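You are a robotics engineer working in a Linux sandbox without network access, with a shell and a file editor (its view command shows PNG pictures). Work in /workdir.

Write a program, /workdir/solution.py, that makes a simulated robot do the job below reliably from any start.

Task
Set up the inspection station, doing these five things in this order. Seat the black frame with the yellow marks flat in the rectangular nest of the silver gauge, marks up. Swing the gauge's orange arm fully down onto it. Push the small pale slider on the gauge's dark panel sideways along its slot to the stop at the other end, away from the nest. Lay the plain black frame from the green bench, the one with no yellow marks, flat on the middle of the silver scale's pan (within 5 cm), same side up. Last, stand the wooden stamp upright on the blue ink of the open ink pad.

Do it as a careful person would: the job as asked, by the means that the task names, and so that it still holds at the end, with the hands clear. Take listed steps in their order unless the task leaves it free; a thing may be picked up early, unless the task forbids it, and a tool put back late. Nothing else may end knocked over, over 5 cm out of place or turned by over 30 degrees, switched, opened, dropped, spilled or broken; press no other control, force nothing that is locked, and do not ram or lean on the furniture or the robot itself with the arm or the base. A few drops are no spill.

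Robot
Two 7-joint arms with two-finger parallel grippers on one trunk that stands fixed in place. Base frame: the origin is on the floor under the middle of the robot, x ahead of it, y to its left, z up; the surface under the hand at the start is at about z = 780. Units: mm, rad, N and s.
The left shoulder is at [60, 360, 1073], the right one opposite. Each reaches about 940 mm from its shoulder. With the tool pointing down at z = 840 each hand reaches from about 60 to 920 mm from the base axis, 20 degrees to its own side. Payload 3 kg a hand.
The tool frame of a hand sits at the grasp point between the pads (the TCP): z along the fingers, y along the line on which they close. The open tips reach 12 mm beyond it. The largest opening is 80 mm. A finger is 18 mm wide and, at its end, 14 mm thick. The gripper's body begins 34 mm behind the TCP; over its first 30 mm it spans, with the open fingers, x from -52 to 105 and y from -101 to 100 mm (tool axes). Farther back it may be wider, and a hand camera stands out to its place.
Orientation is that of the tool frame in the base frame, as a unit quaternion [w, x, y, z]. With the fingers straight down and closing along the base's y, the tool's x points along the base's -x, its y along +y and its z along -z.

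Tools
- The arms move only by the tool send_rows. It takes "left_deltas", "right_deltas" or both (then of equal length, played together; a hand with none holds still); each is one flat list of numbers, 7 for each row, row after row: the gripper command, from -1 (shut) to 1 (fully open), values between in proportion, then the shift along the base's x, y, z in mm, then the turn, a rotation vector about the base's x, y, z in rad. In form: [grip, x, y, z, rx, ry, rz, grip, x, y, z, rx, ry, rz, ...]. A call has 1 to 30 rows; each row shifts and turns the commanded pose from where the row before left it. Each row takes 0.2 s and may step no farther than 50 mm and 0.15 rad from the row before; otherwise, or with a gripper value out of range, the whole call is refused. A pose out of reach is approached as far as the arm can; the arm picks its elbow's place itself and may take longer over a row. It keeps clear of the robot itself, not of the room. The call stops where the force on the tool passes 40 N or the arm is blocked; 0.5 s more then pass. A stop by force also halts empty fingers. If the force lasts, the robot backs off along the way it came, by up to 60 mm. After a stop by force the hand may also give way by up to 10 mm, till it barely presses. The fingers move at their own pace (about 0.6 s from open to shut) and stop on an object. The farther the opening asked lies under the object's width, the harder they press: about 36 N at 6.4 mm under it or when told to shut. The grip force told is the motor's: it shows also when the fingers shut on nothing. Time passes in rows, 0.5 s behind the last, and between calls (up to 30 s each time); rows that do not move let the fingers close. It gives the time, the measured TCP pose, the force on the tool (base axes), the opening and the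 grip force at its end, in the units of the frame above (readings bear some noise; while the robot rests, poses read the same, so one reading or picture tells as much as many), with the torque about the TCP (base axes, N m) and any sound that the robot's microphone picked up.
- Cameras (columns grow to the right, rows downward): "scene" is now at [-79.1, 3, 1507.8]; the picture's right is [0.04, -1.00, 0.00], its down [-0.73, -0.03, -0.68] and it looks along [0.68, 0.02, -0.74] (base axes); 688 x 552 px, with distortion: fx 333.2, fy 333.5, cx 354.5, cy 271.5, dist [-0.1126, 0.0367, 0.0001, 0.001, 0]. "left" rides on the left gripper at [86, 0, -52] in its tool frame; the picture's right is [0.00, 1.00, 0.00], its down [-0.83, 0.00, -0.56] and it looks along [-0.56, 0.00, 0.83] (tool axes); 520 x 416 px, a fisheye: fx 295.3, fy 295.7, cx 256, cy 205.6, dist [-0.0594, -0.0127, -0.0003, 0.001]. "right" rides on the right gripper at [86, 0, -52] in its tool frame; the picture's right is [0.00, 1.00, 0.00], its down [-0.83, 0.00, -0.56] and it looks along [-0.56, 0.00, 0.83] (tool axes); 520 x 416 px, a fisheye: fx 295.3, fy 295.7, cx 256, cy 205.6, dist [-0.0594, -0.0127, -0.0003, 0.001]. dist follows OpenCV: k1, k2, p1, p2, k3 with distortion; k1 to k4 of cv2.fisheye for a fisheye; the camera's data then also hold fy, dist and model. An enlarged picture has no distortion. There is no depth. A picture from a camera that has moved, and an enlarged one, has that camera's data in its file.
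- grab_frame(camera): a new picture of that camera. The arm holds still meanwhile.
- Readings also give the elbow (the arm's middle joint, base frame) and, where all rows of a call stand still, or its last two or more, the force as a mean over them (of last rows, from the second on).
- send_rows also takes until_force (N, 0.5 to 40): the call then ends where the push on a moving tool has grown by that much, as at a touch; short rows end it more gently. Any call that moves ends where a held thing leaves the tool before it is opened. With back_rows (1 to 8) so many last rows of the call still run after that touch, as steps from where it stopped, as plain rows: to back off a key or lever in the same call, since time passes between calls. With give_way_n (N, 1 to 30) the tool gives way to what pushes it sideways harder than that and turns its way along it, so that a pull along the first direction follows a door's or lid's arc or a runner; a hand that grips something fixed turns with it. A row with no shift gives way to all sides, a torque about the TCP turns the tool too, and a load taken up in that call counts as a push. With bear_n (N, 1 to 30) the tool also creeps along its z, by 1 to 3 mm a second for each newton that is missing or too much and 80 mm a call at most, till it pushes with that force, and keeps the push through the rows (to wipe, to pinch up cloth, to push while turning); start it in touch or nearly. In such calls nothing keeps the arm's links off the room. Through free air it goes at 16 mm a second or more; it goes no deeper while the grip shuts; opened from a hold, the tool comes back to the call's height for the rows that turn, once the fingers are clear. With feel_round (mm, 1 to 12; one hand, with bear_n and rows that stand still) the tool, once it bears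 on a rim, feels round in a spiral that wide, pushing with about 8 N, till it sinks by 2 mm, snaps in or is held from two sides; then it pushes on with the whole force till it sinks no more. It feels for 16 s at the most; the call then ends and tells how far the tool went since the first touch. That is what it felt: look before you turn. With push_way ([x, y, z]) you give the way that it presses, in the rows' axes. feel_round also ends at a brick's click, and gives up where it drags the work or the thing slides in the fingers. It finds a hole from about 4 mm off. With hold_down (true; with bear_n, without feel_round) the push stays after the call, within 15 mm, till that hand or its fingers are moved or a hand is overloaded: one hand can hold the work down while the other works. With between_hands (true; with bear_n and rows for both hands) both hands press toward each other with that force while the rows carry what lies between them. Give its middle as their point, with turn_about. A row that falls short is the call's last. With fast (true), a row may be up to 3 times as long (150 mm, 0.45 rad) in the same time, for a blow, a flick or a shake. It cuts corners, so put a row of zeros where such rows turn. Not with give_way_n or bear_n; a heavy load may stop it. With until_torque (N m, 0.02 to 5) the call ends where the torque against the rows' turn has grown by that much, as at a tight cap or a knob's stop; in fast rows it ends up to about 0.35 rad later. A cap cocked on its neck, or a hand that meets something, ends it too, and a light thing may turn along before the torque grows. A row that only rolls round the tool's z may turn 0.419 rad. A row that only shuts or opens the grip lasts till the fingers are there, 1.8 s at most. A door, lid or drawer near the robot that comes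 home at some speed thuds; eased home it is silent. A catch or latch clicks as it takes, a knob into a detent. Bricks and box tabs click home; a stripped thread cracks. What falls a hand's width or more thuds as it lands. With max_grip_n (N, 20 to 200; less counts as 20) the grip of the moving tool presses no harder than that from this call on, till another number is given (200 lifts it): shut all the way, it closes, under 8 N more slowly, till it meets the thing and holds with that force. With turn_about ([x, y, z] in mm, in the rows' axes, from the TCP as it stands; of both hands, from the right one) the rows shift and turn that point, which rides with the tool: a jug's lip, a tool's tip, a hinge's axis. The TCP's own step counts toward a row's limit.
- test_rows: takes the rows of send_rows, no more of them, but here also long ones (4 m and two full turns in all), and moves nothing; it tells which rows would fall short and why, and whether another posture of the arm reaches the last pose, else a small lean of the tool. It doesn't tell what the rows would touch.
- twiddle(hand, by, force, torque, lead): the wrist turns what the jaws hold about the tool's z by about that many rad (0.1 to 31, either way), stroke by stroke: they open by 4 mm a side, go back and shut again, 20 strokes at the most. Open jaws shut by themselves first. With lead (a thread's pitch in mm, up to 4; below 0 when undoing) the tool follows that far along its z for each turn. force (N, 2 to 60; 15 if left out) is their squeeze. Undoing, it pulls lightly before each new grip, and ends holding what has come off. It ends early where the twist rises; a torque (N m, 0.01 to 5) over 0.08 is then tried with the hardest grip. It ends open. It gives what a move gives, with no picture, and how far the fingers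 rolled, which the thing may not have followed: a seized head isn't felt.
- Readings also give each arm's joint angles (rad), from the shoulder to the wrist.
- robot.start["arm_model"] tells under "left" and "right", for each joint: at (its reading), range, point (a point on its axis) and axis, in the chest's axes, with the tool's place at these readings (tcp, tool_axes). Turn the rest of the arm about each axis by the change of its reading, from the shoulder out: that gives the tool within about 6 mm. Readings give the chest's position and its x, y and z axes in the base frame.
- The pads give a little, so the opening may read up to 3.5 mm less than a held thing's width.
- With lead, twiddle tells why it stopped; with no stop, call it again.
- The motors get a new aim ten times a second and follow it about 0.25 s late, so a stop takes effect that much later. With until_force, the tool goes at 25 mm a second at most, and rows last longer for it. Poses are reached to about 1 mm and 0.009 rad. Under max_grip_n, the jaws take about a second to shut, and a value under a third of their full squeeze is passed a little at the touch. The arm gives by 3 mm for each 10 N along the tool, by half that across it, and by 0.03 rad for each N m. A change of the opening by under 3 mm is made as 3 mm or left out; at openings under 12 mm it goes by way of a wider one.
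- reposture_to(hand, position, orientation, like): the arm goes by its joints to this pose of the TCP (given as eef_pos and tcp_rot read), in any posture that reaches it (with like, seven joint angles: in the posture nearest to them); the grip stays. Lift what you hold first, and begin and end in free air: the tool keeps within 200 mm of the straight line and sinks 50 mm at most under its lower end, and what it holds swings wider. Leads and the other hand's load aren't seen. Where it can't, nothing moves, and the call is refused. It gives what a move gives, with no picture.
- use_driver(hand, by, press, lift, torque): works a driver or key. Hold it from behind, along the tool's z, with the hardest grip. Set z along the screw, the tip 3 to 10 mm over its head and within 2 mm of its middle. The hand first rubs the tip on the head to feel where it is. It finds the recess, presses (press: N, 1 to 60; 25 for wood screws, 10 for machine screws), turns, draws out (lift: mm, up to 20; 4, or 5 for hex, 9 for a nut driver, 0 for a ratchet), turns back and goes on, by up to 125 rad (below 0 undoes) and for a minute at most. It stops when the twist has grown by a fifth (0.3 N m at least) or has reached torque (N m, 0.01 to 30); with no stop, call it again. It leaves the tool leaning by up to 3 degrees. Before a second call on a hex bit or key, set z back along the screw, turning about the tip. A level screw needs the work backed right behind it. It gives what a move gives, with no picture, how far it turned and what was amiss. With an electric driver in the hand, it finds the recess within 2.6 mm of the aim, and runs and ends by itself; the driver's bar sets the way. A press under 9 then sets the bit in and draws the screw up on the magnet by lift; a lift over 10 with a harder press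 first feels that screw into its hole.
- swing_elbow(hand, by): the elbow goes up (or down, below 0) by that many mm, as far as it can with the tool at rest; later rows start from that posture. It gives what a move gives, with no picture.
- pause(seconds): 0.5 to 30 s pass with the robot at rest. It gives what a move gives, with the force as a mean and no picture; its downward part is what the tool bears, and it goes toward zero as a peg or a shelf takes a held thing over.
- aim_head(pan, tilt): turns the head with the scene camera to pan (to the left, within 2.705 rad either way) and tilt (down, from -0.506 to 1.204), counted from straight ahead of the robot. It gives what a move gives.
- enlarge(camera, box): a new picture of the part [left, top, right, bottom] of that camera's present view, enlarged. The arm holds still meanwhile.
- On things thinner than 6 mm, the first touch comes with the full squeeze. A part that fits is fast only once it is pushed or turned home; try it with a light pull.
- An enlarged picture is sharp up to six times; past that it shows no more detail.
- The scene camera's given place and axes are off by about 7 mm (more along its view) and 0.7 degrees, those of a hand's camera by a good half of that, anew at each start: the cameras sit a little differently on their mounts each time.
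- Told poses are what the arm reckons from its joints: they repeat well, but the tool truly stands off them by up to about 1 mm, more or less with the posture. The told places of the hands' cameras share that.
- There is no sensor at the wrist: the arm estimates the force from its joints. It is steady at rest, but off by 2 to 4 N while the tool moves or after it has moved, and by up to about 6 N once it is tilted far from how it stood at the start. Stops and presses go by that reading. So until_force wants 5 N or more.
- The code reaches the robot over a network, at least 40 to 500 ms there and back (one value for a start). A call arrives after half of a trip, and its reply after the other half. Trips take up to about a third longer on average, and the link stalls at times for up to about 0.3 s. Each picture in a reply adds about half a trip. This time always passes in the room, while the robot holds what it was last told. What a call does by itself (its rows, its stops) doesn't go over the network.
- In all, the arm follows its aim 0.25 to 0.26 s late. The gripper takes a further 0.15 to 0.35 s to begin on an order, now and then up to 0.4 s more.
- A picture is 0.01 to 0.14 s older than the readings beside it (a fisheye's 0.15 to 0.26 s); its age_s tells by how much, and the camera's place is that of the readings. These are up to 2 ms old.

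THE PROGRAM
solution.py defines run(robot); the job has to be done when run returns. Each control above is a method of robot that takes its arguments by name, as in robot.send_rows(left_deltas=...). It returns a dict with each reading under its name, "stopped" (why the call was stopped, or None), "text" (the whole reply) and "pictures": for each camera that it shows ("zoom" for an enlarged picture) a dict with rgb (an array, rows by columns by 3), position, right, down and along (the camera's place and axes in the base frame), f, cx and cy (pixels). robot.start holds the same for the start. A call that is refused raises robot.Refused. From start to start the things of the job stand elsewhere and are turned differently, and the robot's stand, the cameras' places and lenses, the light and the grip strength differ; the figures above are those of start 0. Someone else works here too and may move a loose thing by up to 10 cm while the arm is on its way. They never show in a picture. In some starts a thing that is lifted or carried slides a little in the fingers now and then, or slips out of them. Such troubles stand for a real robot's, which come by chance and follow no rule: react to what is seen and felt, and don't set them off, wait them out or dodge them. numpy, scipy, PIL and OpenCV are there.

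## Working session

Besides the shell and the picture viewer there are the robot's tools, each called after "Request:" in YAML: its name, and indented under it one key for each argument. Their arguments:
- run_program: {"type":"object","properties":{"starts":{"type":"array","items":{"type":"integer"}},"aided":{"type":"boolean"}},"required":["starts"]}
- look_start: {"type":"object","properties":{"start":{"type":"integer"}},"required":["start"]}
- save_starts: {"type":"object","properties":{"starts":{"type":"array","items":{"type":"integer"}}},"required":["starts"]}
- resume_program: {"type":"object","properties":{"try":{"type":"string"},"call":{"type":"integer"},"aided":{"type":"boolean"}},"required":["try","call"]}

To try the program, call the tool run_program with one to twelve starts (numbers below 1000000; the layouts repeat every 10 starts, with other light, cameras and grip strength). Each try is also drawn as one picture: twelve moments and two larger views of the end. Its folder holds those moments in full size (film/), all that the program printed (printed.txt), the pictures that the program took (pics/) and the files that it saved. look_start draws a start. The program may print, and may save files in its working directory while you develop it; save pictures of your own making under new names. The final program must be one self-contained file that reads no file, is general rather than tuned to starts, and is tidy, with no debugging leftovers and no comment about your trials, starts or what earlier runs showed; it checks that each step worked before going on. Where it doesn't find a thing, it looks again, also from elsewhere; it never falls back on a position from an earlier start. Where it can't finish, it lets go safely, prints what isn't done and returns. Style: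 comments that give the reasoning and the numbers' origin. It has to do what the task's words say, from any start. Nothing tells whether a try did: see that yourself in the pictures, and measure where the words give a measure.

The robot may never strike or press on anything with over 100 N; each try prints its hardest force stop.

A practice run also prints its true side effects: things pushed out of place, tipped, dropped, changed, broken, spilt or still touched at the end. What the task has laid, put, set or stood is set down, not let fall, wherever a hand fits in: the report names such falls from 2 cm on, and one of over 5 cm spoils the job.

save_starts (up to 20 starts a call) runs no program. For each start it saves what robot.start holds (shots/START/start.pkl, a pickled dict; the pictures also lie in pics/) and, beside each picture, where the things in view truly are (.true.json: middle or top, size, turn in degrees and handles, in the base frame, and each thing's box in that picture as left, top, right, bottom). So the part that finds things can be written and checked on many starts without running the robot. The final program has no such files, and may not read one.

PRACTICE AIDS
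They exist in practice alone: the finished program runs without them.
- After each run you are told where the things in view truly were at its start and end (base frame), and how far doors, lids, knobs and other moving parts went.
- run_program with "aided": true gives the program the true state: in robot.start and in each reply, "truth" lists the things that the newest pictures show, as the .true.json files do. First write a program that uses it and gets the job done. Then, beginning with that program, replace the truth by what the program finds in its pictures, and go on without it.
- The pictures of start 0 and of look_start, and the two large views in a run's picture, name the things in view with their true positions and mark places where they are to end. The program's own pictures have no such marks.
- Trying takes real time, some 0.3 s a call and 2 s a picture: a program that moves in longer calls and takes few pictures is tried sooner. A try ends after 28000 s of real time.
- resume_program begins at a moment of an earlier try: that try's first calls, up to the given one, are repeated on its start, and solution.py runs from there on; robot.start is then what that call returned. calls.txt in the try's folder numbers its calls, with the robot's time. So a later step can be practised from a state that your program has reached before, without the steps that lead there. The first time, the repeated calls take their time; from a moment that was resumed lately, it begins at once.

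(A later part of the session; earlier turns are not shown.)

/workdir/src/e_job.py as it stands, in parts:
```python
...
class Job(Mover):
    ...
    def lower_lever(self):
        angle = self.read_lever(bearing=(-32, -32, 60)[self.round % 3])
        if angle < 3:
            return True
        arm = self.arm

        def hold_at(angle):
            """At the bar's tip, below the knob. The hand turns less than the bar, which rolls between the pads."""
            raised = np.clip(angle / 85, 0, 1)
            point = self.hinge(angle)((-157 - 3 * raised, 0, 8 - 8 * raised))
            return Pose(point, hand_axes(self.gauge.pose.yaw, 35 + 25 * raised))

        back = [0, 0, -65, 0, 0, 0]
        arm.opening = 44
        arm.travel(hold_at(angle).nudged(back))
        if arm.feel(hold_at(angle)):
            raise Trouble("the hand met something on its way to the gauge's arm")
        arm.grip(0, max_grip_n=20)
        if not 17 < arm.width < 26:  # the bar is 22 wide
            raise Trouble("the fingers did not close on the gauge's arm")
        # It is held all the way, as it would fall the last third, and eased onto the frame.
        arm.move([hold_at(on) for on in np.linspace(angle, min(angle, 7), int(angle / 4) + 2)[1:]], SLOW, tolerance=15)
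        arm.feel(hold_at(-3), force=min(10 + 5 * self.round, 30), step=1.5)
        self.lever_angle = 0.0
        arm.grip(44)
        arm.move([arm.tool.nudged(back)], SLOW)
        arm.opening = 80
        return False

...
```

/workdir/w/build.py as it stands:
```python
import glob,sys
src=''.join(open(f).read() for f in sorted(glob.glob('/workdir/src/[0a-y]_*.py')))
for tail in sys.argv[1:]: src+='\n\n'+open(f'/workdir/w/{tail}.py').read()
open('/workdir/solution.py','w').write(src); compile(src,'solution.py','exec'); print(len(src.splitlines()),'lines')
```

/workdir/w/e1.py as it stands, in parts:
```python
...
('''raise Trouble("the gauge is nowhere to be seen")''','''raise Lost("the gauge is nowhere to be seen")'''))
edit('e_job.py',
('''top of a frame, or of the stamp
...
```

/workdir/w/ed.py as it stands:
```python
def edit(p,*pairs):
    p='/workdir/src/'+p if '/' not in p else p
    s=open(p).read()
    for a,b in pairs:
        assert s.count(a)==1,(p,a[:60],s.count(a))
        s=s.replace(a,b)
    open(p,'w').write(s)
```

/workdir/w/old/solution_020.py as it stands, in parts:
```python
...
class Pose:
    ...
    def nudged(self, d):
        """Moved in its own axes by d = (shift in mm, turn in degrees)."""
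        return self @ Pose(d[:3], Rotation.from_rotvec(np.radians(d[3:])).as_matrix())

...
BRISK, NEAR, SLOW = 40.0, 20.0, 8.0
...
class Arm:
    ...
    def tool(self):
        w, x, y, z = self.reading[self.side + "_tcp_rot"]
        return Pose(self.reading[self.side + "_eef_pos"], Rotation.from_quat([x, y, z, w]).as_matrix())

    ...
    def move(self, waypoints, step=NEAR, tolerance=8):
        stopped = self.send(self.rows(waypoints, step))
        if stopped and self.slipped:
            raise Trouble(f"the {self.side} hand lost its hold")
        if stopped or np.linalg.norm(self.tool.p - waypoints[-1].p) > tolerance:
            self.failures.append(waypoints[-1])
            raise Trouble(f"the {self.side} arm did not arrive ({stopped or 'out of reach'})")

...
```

```bash
cd /workdir && for s in 100 102 104; do echo == $s; cat runs/020_start$s/printed.txt; awk '{printf "%s:%s:%s ", $1,$2,substr($4,1,4)}' runs/020_start$s/calls.txt; echo; done; cat w/dbg.py
```

```text
== 100
Trouble: the left arm did not arrive (out of reach).
The inspection station is set up.
1:2.8:send 2:5.2:send 3:6.5:aim_ 4:6.6:grab 5:13.6:send 6:13.6:grab 7:21.0:send 8:21.1:grab 9:31.3:send 10:31.4:grab 11:36.6:send 12:36.7:grab 13:43.5:send 14:44.9:send 15:45.0:grab 16:51.5:send 17:51.6:grab 18:55.1:send 19:55.2:grab 20:58.3:test 21:64.1:send 22:66.5:send 23:66.5:grab 24:67.8:send 25:70.5:send 26:71.8:send 27:73.6:send 28:73.7:grab 29:80.5:send 30:83.2:send 31:83.3:grab 32:85.5:send 33:85.5:grab 34:87.1:send 35:89.1:send 36:90.8:send 37:92.8:send 38:95.0:send 39:99.2:send 40:99.3:grab 41:102.0:send 42:102.1:grab 43:106.3:send 44:107.5:send 45:107.5:grab 46:115.8:send 47:119.1:send 48:119.2:grab 49:127.2:send 50:130.8:send 51:132.8:send 52:139.3:send 53:143.1:send 54:147.9:send 55:149.8:send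 56:152.5:send 57:153.9:send 58:156.3:send 59:157.7:send 60:162.3:send 61:162.4:grab 62:168.6:send 63:173.2:send 64:173.2:grab 65:178.9:send 66:179.0:grab 67:185.6:send 68:187.4:send 69:187.5:grab 70:194.2:send 71:194.3:grab 72:201.0:send 73:202.9:send 74:205.5:send 75:207.7:send 76:209.9:send 77:211.9:send 78:217.7:send 79:217.8:grab 80:222.7:send 81:222.7:grab 82:226.6:send 83:226.7:grab 84:230.3:test 85:234.3:send 86:236.5:send 87:236.6:grab 88:237.9:send 89:240.5:send 90:241.7:send 91:243.6:send 92:243.6:grab 93:250.3:send 94:251.3:send 95:251.4:grab 96:253.5:send 97:253.6:grab 98:254.9:send 99:256.8:send 100:258.2:send 101:260.2:send 102:262.4:send 103:267.8:send 104:267.9:grab 105:269.6:send 106:269.6:grab 107:273.3:send 108:274.5:send 109:274.6:grab 110:280.3:send 111:284.7:send 112:284.8:grab 113:286.8:send 114:286.9:grab 115:287.8:test 116:290.8:send 117:292.8:send 118:292.9:grab 119:294.1:send 120:296.8:send 121:298.1:send 122:299.9:send 123:300.0:grab 124:306.5:send 125:306.6:grab 126:308.9:send 127:309.0:grab 128:310.2:send 129:312.1:send 130:313.4:send 131:315.4:send 132:317.2:send 133:322.0:send 134:322.1:grab 135:323.8:send 136:323.9:grab 137:330.7:send 138:330.7:grab 139:340.9:send 140:342.4:send 
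== 102
Trouble: the left arm did not arrive (out of reach).
The inspection station is set up.
1:2.6:send 2:5.2:send 3:6.3:aim_ 4:6.4:grab 5:13.4:send 6:13.5:grab 7:20.7:send 8:20.8:grab 9:31.1:send 10:31.1:grab 11:36.6:send 12:36.6:grab 13:43.3:send 14:44.6:send 15:44.7:grab 16:51.1:send 17:51.2:grab 18:55.3:send 19:55.4:grab 20:58.8:test 21:64.2:send 22:66.5:send 23:66.8:grab 24:68.0:send 25:70.6:send 26:72.0:send 27:73.8:send 28:73.9:grab 29:80.6:send 30:82.8:send 31:82.8:grab 32:85.0:send 33:85.1:grab 34:86.4:send 35:88.3:send 36:89.7:send 37:91.7:send 38:93.9:send 39:98.2:send 40:98.3:grab 41:101.1:send 42:101.2:grab 43:105.3:send 44:106.5:send 45:106.6:grab 46:114.3:send 47:117.7:send 48:117.8:grab 49:125.7:send 50:129.3:send 51:131.4:send 52:138.2:send 53:142.0:send 54:146.8:send 55:149.0:send 56:151.8:send 57:153.2:send 58:155.6:send 59:157.0:send 60:161.6:send 61:161.7:grab 62:167.8:send 63:172.4:send 64:172.5:grab 65:178.1:send 66:178.2:grab 67:184.8:send 68:186.5:send 69:186.6:grab 70:193.3:send 71:193.4:grab 72:200.1:send 73:202.1:send 74:204.7:send 75:206.9:send 76:209.1:send 77:211.0:send 78:216.8:send 79:216.9:grab 80:221.7:send 81:221.8:grab 82:225.9:send 83:225.9:grab 84:228.8:test 85:232.2:send 86:234.4:send 87:234.5:grab 88:235.8:send 89:238.4:send 90:239.8:send 91:241.5:send 92:241.6:grab 93:248.3:send 94:250.7:send 95:250.8:grab 96:252.9:send 97:252.9:grab 98:254.2:send 99:256.1:send 100:257.5:send 101:259.5:send 102:261.6:send 103:266.8:send 104:266.9:grab 105:268.6:send 106:268.6:grab 107:272.3:send 108:273.5:send 109:273.6:grab 110:279.4:send 111:282.8:send 112:285.4:send 113:285.4:grab 114:289.5:send 115:289.6:grab 116:290.2:test 117:293.8:send 118:295.8:send 119:295.9:grab 120:297.1:send 121:299.8:send 122:301.9:send 123:303.6:send 124:303.7:grab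 125:310.5:send 126:313.9:send 127:314.0:grab 128:316.4:send 129:316.4:grab 130:317.7:send 131:319.5:send 132:321.0:send 133:323.0:send 134:324.8:send 135:327.4:send 136:327.5:grab 137:329.1:send 138:329.2:grab 139:337.2:send 140:337.2:grab 141:346.3:send 
== 104
The inspection station is set up.
1:4.0:send 2:6.2:send 3:7.5:aim_ 4:7.7:grab 5:14.6:send 6:14.7:grab 7:22.0:send 8:22.1:grab 9:32.1:send 10:32.2:grab 11:37.1:send 12:37.2:grab 13:43.9:send 14:44.7:send 15:44.8:grab 16:51.2:send 17:51.3:grab 18:54.9:send 19:55.0:grab 20:59.3:test 21:61.1:send 22:63.6:send 23:63.8:grab 24:65.1:send 25:67.7:send 26:69.1:send 27:71.0:send 28:71.1:grab 29:77.8:send 30:78.9:send 31:79.0:grab 32:81.5:send 33:81.7:grab 34:83.0:send 35:85.2:send 36:86.6:send 37:88.6:send 38:90.8:send 39:95.2:send 40:95.3:grab 41:98.1:send 42:98.2:grab 43:103.8:send 44:105.0:send 45:105.2:grab 46:113.5:send 47:116.9:send 48:117.0:grab 49:126.5:send 50:130.2:send 51:132.2:send 52:138.8:send 53:142.6:send 54:146.6:send 55:149.1:send 56:151.9:send 57:153.7:send 58:158.3:send 59:158.4:grab 60:164.0:send 61:164.1:grab 62:170.3:send 63:172.3:send 64:174.9:send 65:177.1:send 66:179.3:send 67:181.3:send 68:186.6:send 69:186.7:grab 70:191.5:send 71:191.6:grab 72:195.0:send 73:195.1:grab 74:198.3:test 75:201.7:send 76:203.9:send 77:204.1:grab 78:205.4:send 79:208.0:send 80:209.5:send 81:211.3:send 82:211.4:grab 83:218.2:send 84:219.4:send 85:219.5:grab 86:221.5:send 87:221.7:grab 88:223.0:send 89:224.9:send 90:226.3:send 91:228.4:send 92:230.6:send 93:236.2:send 94:236.3:grab 95:238.0:send 96:238.1:grab 97:241.9:send 98:243.1:send 99:243.2:grab 100:250.6:send 101:253.4:send 102:258.7:send 103:258.8:grab 104:265.0:send 105:265.1:grab 106:271.8:send 107:274.0:send 108:274.1:grab 109:281.7:send 110:281.8:grab 111:284.9:send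 112:285.0:grab 113:285.8:test 114:287.2:send 115:289.2:send 116:289.3:grab 117:290.6:send 118:293.2:send 119:295.2:send 120:297.1:send 121:297.1:grab 122:302.9:send 123:303.0:grab 124:305.5:send 125:305.6:grab 126:307.3:send 127:309.2:send 128:310.6:send 129:312.6:send 130:314.5:send 131:317.7:send 132:317.8:grab 133:319.5:send 134:319.6:grab 135:327.6:send 136:328.4:send 137:328.5:grab 138:338.0:send 139:339.2:send 
# ---- development tail: logs to log.txt, saves views
import time as _t, pickle as _pk, traceback as _tb
_L=open('log.txt','w');_T={};_S={'t':0,'n':0}
def _log(*a): print(f"[{_S['t']:.0f}s #{_S['n']}]",*a,file=_L,flush=True)
def _f(v): return '('+' '.join(f'{x:.1f}' for x in np.ravel(v))+')'
def _pp(p): return 'None' if p is None else _f([*p.p,p.yaw,p.tilt])
def _truth(things):
    for k in list(_T): _T[k]=(_T[k][0],'old')
    for t in things:
        n=t['name']
        if n=='gauge nest':_T['gauge']=([*t['top'][:2],780,t['yaw']+90,0],'')
        if n=='kitchen scale pan':_T['scale']=([t['top'][0]-18,t['top'][1],780,t['yaw']+90,0],'')
        if n=='ink pad' and 'top' in t:_T['ink pad']=([*t['top'][:2],780,t['yaw'],0],'')
        if n in('gauge arm','gauge switch'):_T[n]=(t['now'],'')
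        for a,b in(('yellow-marked master frame','marked frame'),('plastic frame','plain frame'),('rubber stamp','stamp')):
            if n==a:_T[b]=([*t['centre'],t['yaw'],t.get('tilt',0)],'')
def _e(th,p):
    if th.name not in _T or p is None:return ''
    t,o=_T[th.name];c=p((0,0,{'marked frame':18,'plain frame':18,'stamp':39}.get(th.name,0)))
    return 'ERR'+o+_f([*(c-t[:3]),wrap(p.yaw-t[3],180 if th.name in('stamp','ink pad') else 360)*(t[4]<45),p.tilt-t[4]])
class _R:
    def __init__(s,r): s._r=r
    def __getattr__(s,k):
        f=getattr(s._r,k)
        if k in('start','Refused'):return f
        def g(**kw):
            _S['n']+=1
            r=f(**kw);_S['t']=r.get('time_s',_S['t'])
            if k=='grab_frame' and 'truth' in r:_truth(r['truth'])
            if k=='test_rows' and 'every row is in reach' not in r['text']:_log('TEST',r['text'][:260])
            if k=='send_rows':
                h='left' if 'left_deltas' in kw else 'right';o={a:b for a,b in kw.items() if 'deltas' not in a}
                snd={a:b for a,b in r.items() if 'sound' in a or 'hear' in a}
                if o or r['stopped'] or snd or np.linalg.norm(r[h+'_wrist_force'])>12:_log('  rows',h,o,r['stopped'],r[h+'_eef_pos'],'F',r[h+'_wrist_force'],'w',r[h+'_width'],snd)
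            return r
        return g
def _wrap(cls,name,after):
    f=getattr(cls,name)
    def g(s,*a,**k):
        try:r=f(s,*a,**k)
        except Trouble as e:
            _log(name,'TROUBLE',e);raise
        after(s,r,*a);return r
    setattr(cls,name,g)
_V=[]
def _view(s,r):
    _V.append(1);_pk.dump((r.lens,s.mount,s.tool.p,s.tool.R,s.width,{t.name:t.pose and (t.pose.p,t.pose.R) for t in _J.things},dict(_T),_J.load and (_J.load.name,_J.grasp.p,_J.grasp.R),_J.lever_angle),open(f'v{_S["n"]:03d}.pkl','wb'))
_wrap(Arm,'view',_view)
_wrap(Watch,'survey',lambda s,r,th:_log('survey',*[f'{t.name}{_e(t,t.pose) or _pp(t.pose)}' for t in th]))
_wrap(Watch,'calibrate',lambda s,r,a:_log('calib',a.side,_f(a.mount),_e(s.gauge,s.gauge.pose)))
_wrap(Watch,'measure',lambda s,r,th,g,v:_log('  measure',th.name,f'{r[0]:.2f}',_pp(r[1]),_e(th,r[1])))
_wrap(Watch,'spot',lambda s,r,th,v:r or _log('  spot FAILED',th.name))
_wrap(Watch,'read_lever',lambda s,r,*a:_log('lever',round(r,1),_T.get('gauge arm')))
_wrap(Watch,'read_slider',lambda s,r,*a:_log('slider',round(r,1),_T.get('gauge switch')))
_wrap(Job,'plan',lambda s,r,*a:_log('plan',a[0].name,round(r.cost),r.arm.side,r.base.name.split()[-1],_f(r.hold.pose.p),'from',_f(r.arm.polar(a[0].pose@r.hold.pose)),'to',_f(r.arm.polar(r.base.pose@r.goal@r.hold.pose))))
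_wrap(Job,'carry_route',lambda s,r,*a:_log('  carry z',round(r[0].p[2])))
_wrap(Job,'look_in_hand',lambda s,r:_log('  inhand',f'{_F[-2]:.2f} {_F[-1]:.2f}','d',_pp(s.hold.pose@s.grasp),'at',_pp(s.load.pose),_e(s.load,s.load.pose),'w',s.arm.width))
_wrap(Watch,'look_across',lambda s,r,th,v:_log('across',th.name,f'{_best()[0]:.2f}','free',_e(th,_best()[1]),f'dev {np.linalg.norm(_P[-1](th.model.skin)-_best()[1](th.model.skin),axis=1).max():.1f}','now',_pp(th.pose),_e(th,th.pose)))
_fp=fit_propped;_Q=[]
def fit_propped(m,p,v):
    r=_fp(m,p,v);_Q.append(r+(len(v),_S['n']));return r
def _best(): return max((q for q in _Q if q[2:]==(2,_S['n'])),key=lambda q:q[0])
_wrap(Watch,'free_places',lambda s,r,*a:_log('spots',len(r),*(_f(p.p[:2]) for p in r if abs(p.yaw)<1)))
for _n in('pick','put','lower_lever','push_slider','recover'):_wrap(Job,_n,lambda s,r,*a,_n=_n:_log(_n,'->',r))
_fit=fit;_F=[];_P=[]
def fit(*a,**k):
    r=_fit(*a,**k);_F.append(r[1]);_P.append(r[0]);return r
_init=Job.__init__
def _i(s,r):
    global _J;_J=s;_init(s,r)
Job.__init__=_i
_run=run
def run(robot):
    t=_t.time()
    try:_run(_R(robot))
    finally:_log('END real',round(_t.time()-t))
```

```bash
cd /workdir && cat > solution.py <<'EOF'
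import numpy as np
from scipy.spatial.transform import Rotation
def show(r):
    print(r.get("text","")[:900].replace("\n"," | "))
    print("---")
def run(robot):
    r=robot.start; show(r)
    r=robot.send_rows(left_deltas=[44/40-1,0,0,0,0,0,0]*2); show(r)
    robot.grab_frame(camera="left")
    w,x,y,z=r["left_tcp_rot"]; R=Rotation.from_quat([x,y,z,w]).as_matrix()
    d=-65*R[:,2]; goal=np.array(r["left_eef_pos"])+d
    rows=[44/40-1,*(d/9),0,0,0]*9+[44/40-1,0,0,0,0,0,0]*2
    print(robot.test_rows(left_deltas=[float(v) for v in rows])["text"])
    r=robot.send_rows(left_deltas=[float(v) for v in rows]); show(r)
    print("goal",goal,"miss",np.array(r["left_eef_pos"])-goal)
    robot.grab_frame(camera="left")
EOF
```

```text
(no output)
```

Request:
resume_program:
  try: "020_start100"
  call: 54
  aided: true

```text
start 100: the program ran to its end; ended at 153 s after 5 calls; force stops 0; side effects: none; picture: runs/021_start100/film.png
truly, at the start (base frame, mm): yellow-marked master frame middle [565.0, 70.0, 798.0], turned 162.0 degrees; gauge nest top [785.0, 92.0, 792.0], turned -90.0 degrees; gauge arm middle [922.0, 85.0, 935.0], turned to 85.0 degrees (shut 0.0, open 108.0); gauge switch middle [760.0, -62.0, 833.0], slid to 0.0 (shut 0.0, open 18.0); plastic frame middle [333.0, -229.0, 798.0], turned -39.0 degrees; kitchen scale pan top [838.0, -270.0, 798.0], turned -90.0 degrees; rubber stamp middle [260.0, -40.0, 819.0], turned 94.0 degrees; ink pad top [253.0, 65.0, 794.0], turned 7.0 degrees; blue wiping cloth middle [565.0, -320.0, 783.0], its own corners [[501.0, -263.0, 781.0], [500.0, -269.0, 783.0], [503.0, -269.0, 784.0], [506.0, -264.0, 786.0]], 27% lying open; offcut tin middle [550.0, 235.0, 797.0], turned -87.0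 degrees; plastic offcut middle [515.0, 251.0, 787.0], turned -102.0 degrees; kitchen scale tare button middle [707.0, -344.0, 799.0], slid to -0.0 (shut 0.0, open 2.0); plastic offcut middle [551.0, 251.0, 787.0], turned -85.0 degrees; plastic offcut middle [500.0, -169.0, 783.0], turned -87.0 degrees; count key middle [487.0, -509.0, 824.0], slid to -0.0 (shut 0.0, open 5.0); sponge middle [670.0, -450.0, 796.0]
truly, at the end (base frame, mm): yellow-marked master frame middle [785.0, 93.0, 810.0], turned -90.0 degrees; gauge nest top [785.0, 92.0, 792.0], turned -90.0 degrees; gauge arm middle [837.0, 85.0, 851.0], turned to -0.2 degrees (shut 0.0, open 108.0); gauge switch middle [760.0, -62.0, 833.0], slid to 0.0 (shut 0.0, open 18.0); plastic frame middle [333.0, -229.0, 798.0], turned -39.0 degrees; kitchen scale pan top [838.0, -270.0, 798.0], turned -90.0 degrees; rubber stamp middle [260.0, -40.0, 819.0], turned 94.0 degrees; ink pad top [253.0, 65.0, 794.0], turned 7.0 degrees; plastic offcut middle [587.0, 251.0, 787.0], turned -69.0 degrees; offcut tin middle [550.0, 235.0, 797.0], turned -87.0 degrees; sprue nippers middle [563.0, 352.0, 785.0], turned 6.0 degrees; black nipper handle middle [556.0, 393.0, 785.0], turned to 20.0 degrees (shut 0.0, open 20.0); count key middle [487.0, -509.0, 824.0], slid to -0.0 (shut 0.0, open 5.0); zero key middle [487.0, -534.0, 824.0], slid to -0.0 (shut 0.0, open 5.0); kitchen scale middle [820.0, -270.0, 789.0], turned -90.0 degrees; lot card middle [1130.0, 100.0, 975.0], its own corners [[1088.0, 161.0, 975.0], [1097.0, 34.0, 975.0], [1172.0, 39.0, 975.0], [1163.0, 166.0, 976.0]], 100% lying open
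truly, parts that move: gauge arm turns from 0 (shut) to 108 (open) degrees: 85 at the start, -0.2 to 85 on the way, -0.2 at the end; gauge switch slides from 0 (shut) to 18 (open) mm: 0 at the start, 0 to 0 on the way, 0 at the end; kitchen scale tare button slides from 0 (shut) to 2 (open) mm: -0 at the start, -0 to -0 on the way, -0 at the end; count key slides from 0 (shut) to 5 (open) mm: -0 at the start, -0 to -0 on the way, -0 at the end; black nipper handle turns from 0 (shut) to 20 (open) degrees: 20 at the start, 20 to 20 on the way, 20 at the end; zero key slides from 0 (shut) to 5 (open) mm: -0 at the start, -0 to -0 on the way, -0 at the end
-0.205, 0.171, 0.963, 0.036] | right_wrist_force: [-0.1, 1.2, 0.2] | right_mean force: [-0.09, 1.22, 0.25] | right_ft_torque: [-0.24, 0.14, -0.04] | right_width: 79.9 | right_grasp_force: 0.1 | right_joint angles: [-0.15, -0.096, -0.188, 1.801, -0.012, 1.854, 0.017] | right_elbow: [107.0, -383.1, 1394.9] | left joints allow a turn about the tool's z of: [4.538, -2.269] | chest position: [-0.0, -0.2, 1073.0] | chest axes: [[1.0, 0.0, 0.0002], [0.0, 1.0, 0.0003], [-0.0002, -0.0003, 1.0]] | head pan, tilt: [-0.002, 0
---
time_s: 149.8 | left_eef_pos: [768.4, 85.2, 852.7] | left_tcp_rot: [0.304, 0.0, 0.953, -0.001] | left_wrist_force: [-0.1, 0.4, 4.1] | left_mean force: [-0.15, 0.27, 4.19] | left_ft_torque: [0.17, 0.33, -0.35] | left_width: 44.0 | left_grasp_force: 0.0 | left_joint angles: [-2.334, -0.857, 2.681, 1.721, 0.211, 0.084, 0.382] | left_elbow: [285.0, 177.8, 1224.1] | right_eef_pos: [473.5, -510.8, 1200.1] | right_tcp_rot: [-0.205, 0.171, 0.963, 0.036] | right_wrist_force: [0.2, 1.7, -0.2] | right_mean force: [0.16, 1.72, -0.18] | right_ft_torque: [-0.26, 0.16, -0.02] | right_width: 79.9 | right_grasp_force: 0.1 |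 right_joint angles: [-0.15, -0.096, -0.188, 1.801, -0.012, 1.854, 0.017] | right_elbow: [107.0, -383.1, 1394.9] | left joints allow a turn about the tool's z of: [4.538, -2.269] | chest position: [0.1, -0.0, 1073.0] | chest axes: [[1.0, 0.0, 0.0], [0.0, 1.0, 0.0], [0.0, 0.0, 1.0]] | head pan, tilt: [-0.002, 0.85]
---
every row is in reach
time_s: 152.7 | left_eef_pos: [730.9, 91.6, 899.6] | left_tcp_rot: [0.3, -0.004, 0.954, 0.001] | left_wrist_force: [0.2, 2.1, 1.8] | left_mean force: [0.29, 1.93, 1.83] | left_ft_torque: [0.11, 0.21, -0.32] | left_width: 44.0 | left_grasp_force: 0.0 | left_joint angles: [-2.213, -0.689, 2.59, 1.909, 0.206, 0.094, 0.387] | left_elbow: [247.0, 180.8, 1272.1] | right_eef_pos: [473.5, -510.7, 1200.1] | right_tcp_rot: [-0.205, 0.171, 0.963, 0.036] | right_wrist_force: [0.0, 1.8, -0.7] | right_mean force: [0.01, 1.64, -0.61] | right_ft_torque: [-0.32, 0.12, -0.06] | right_width: 79.9 | right_grasp_force: 0.0 | right_joint angles: [-0.15, -0.096, -0.188, 1.801, -0.012, 1.854, 0.017] | right_elbow: [107.0, -383.1, 1394.9] | left joints allow a turn about the tool's z of: [4.712, -2.269] | chest position: [0.1, -0.0, 1073.0] | chest axes: [[1.0, 0.0, 0.0], [0.0, 1.0, 0.0], [0.0, 0.0, 1.0]] | head pan, tilt: [-0.002, 0.85]
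---
goal [730.76100201  85.32381249 905.69330619] miss [ 0.13899799  6.27618751 -6.09330619]
```

```bash
cd /workdir && python3 - <<'EOF'
import sys; sys.path.insert(0,'w')
from ed import edit
edit('e_job.py',("        arm.move([arm.tool.nudged(back)], SLOW)\n","        arm.move([arm.tool.nudged(back)], SLOW, tolerance=15)\n"))
EOF
python3 w/build.py && diff solution.py w/old/solution_020.py
```

```text
1340 lines
1258c1258
<         arm.move([arm.tool.nudged(back)], SLOW, tolerance=15)
---
>         arm.move([arm.tool.nudged(back)], SLOW)
```

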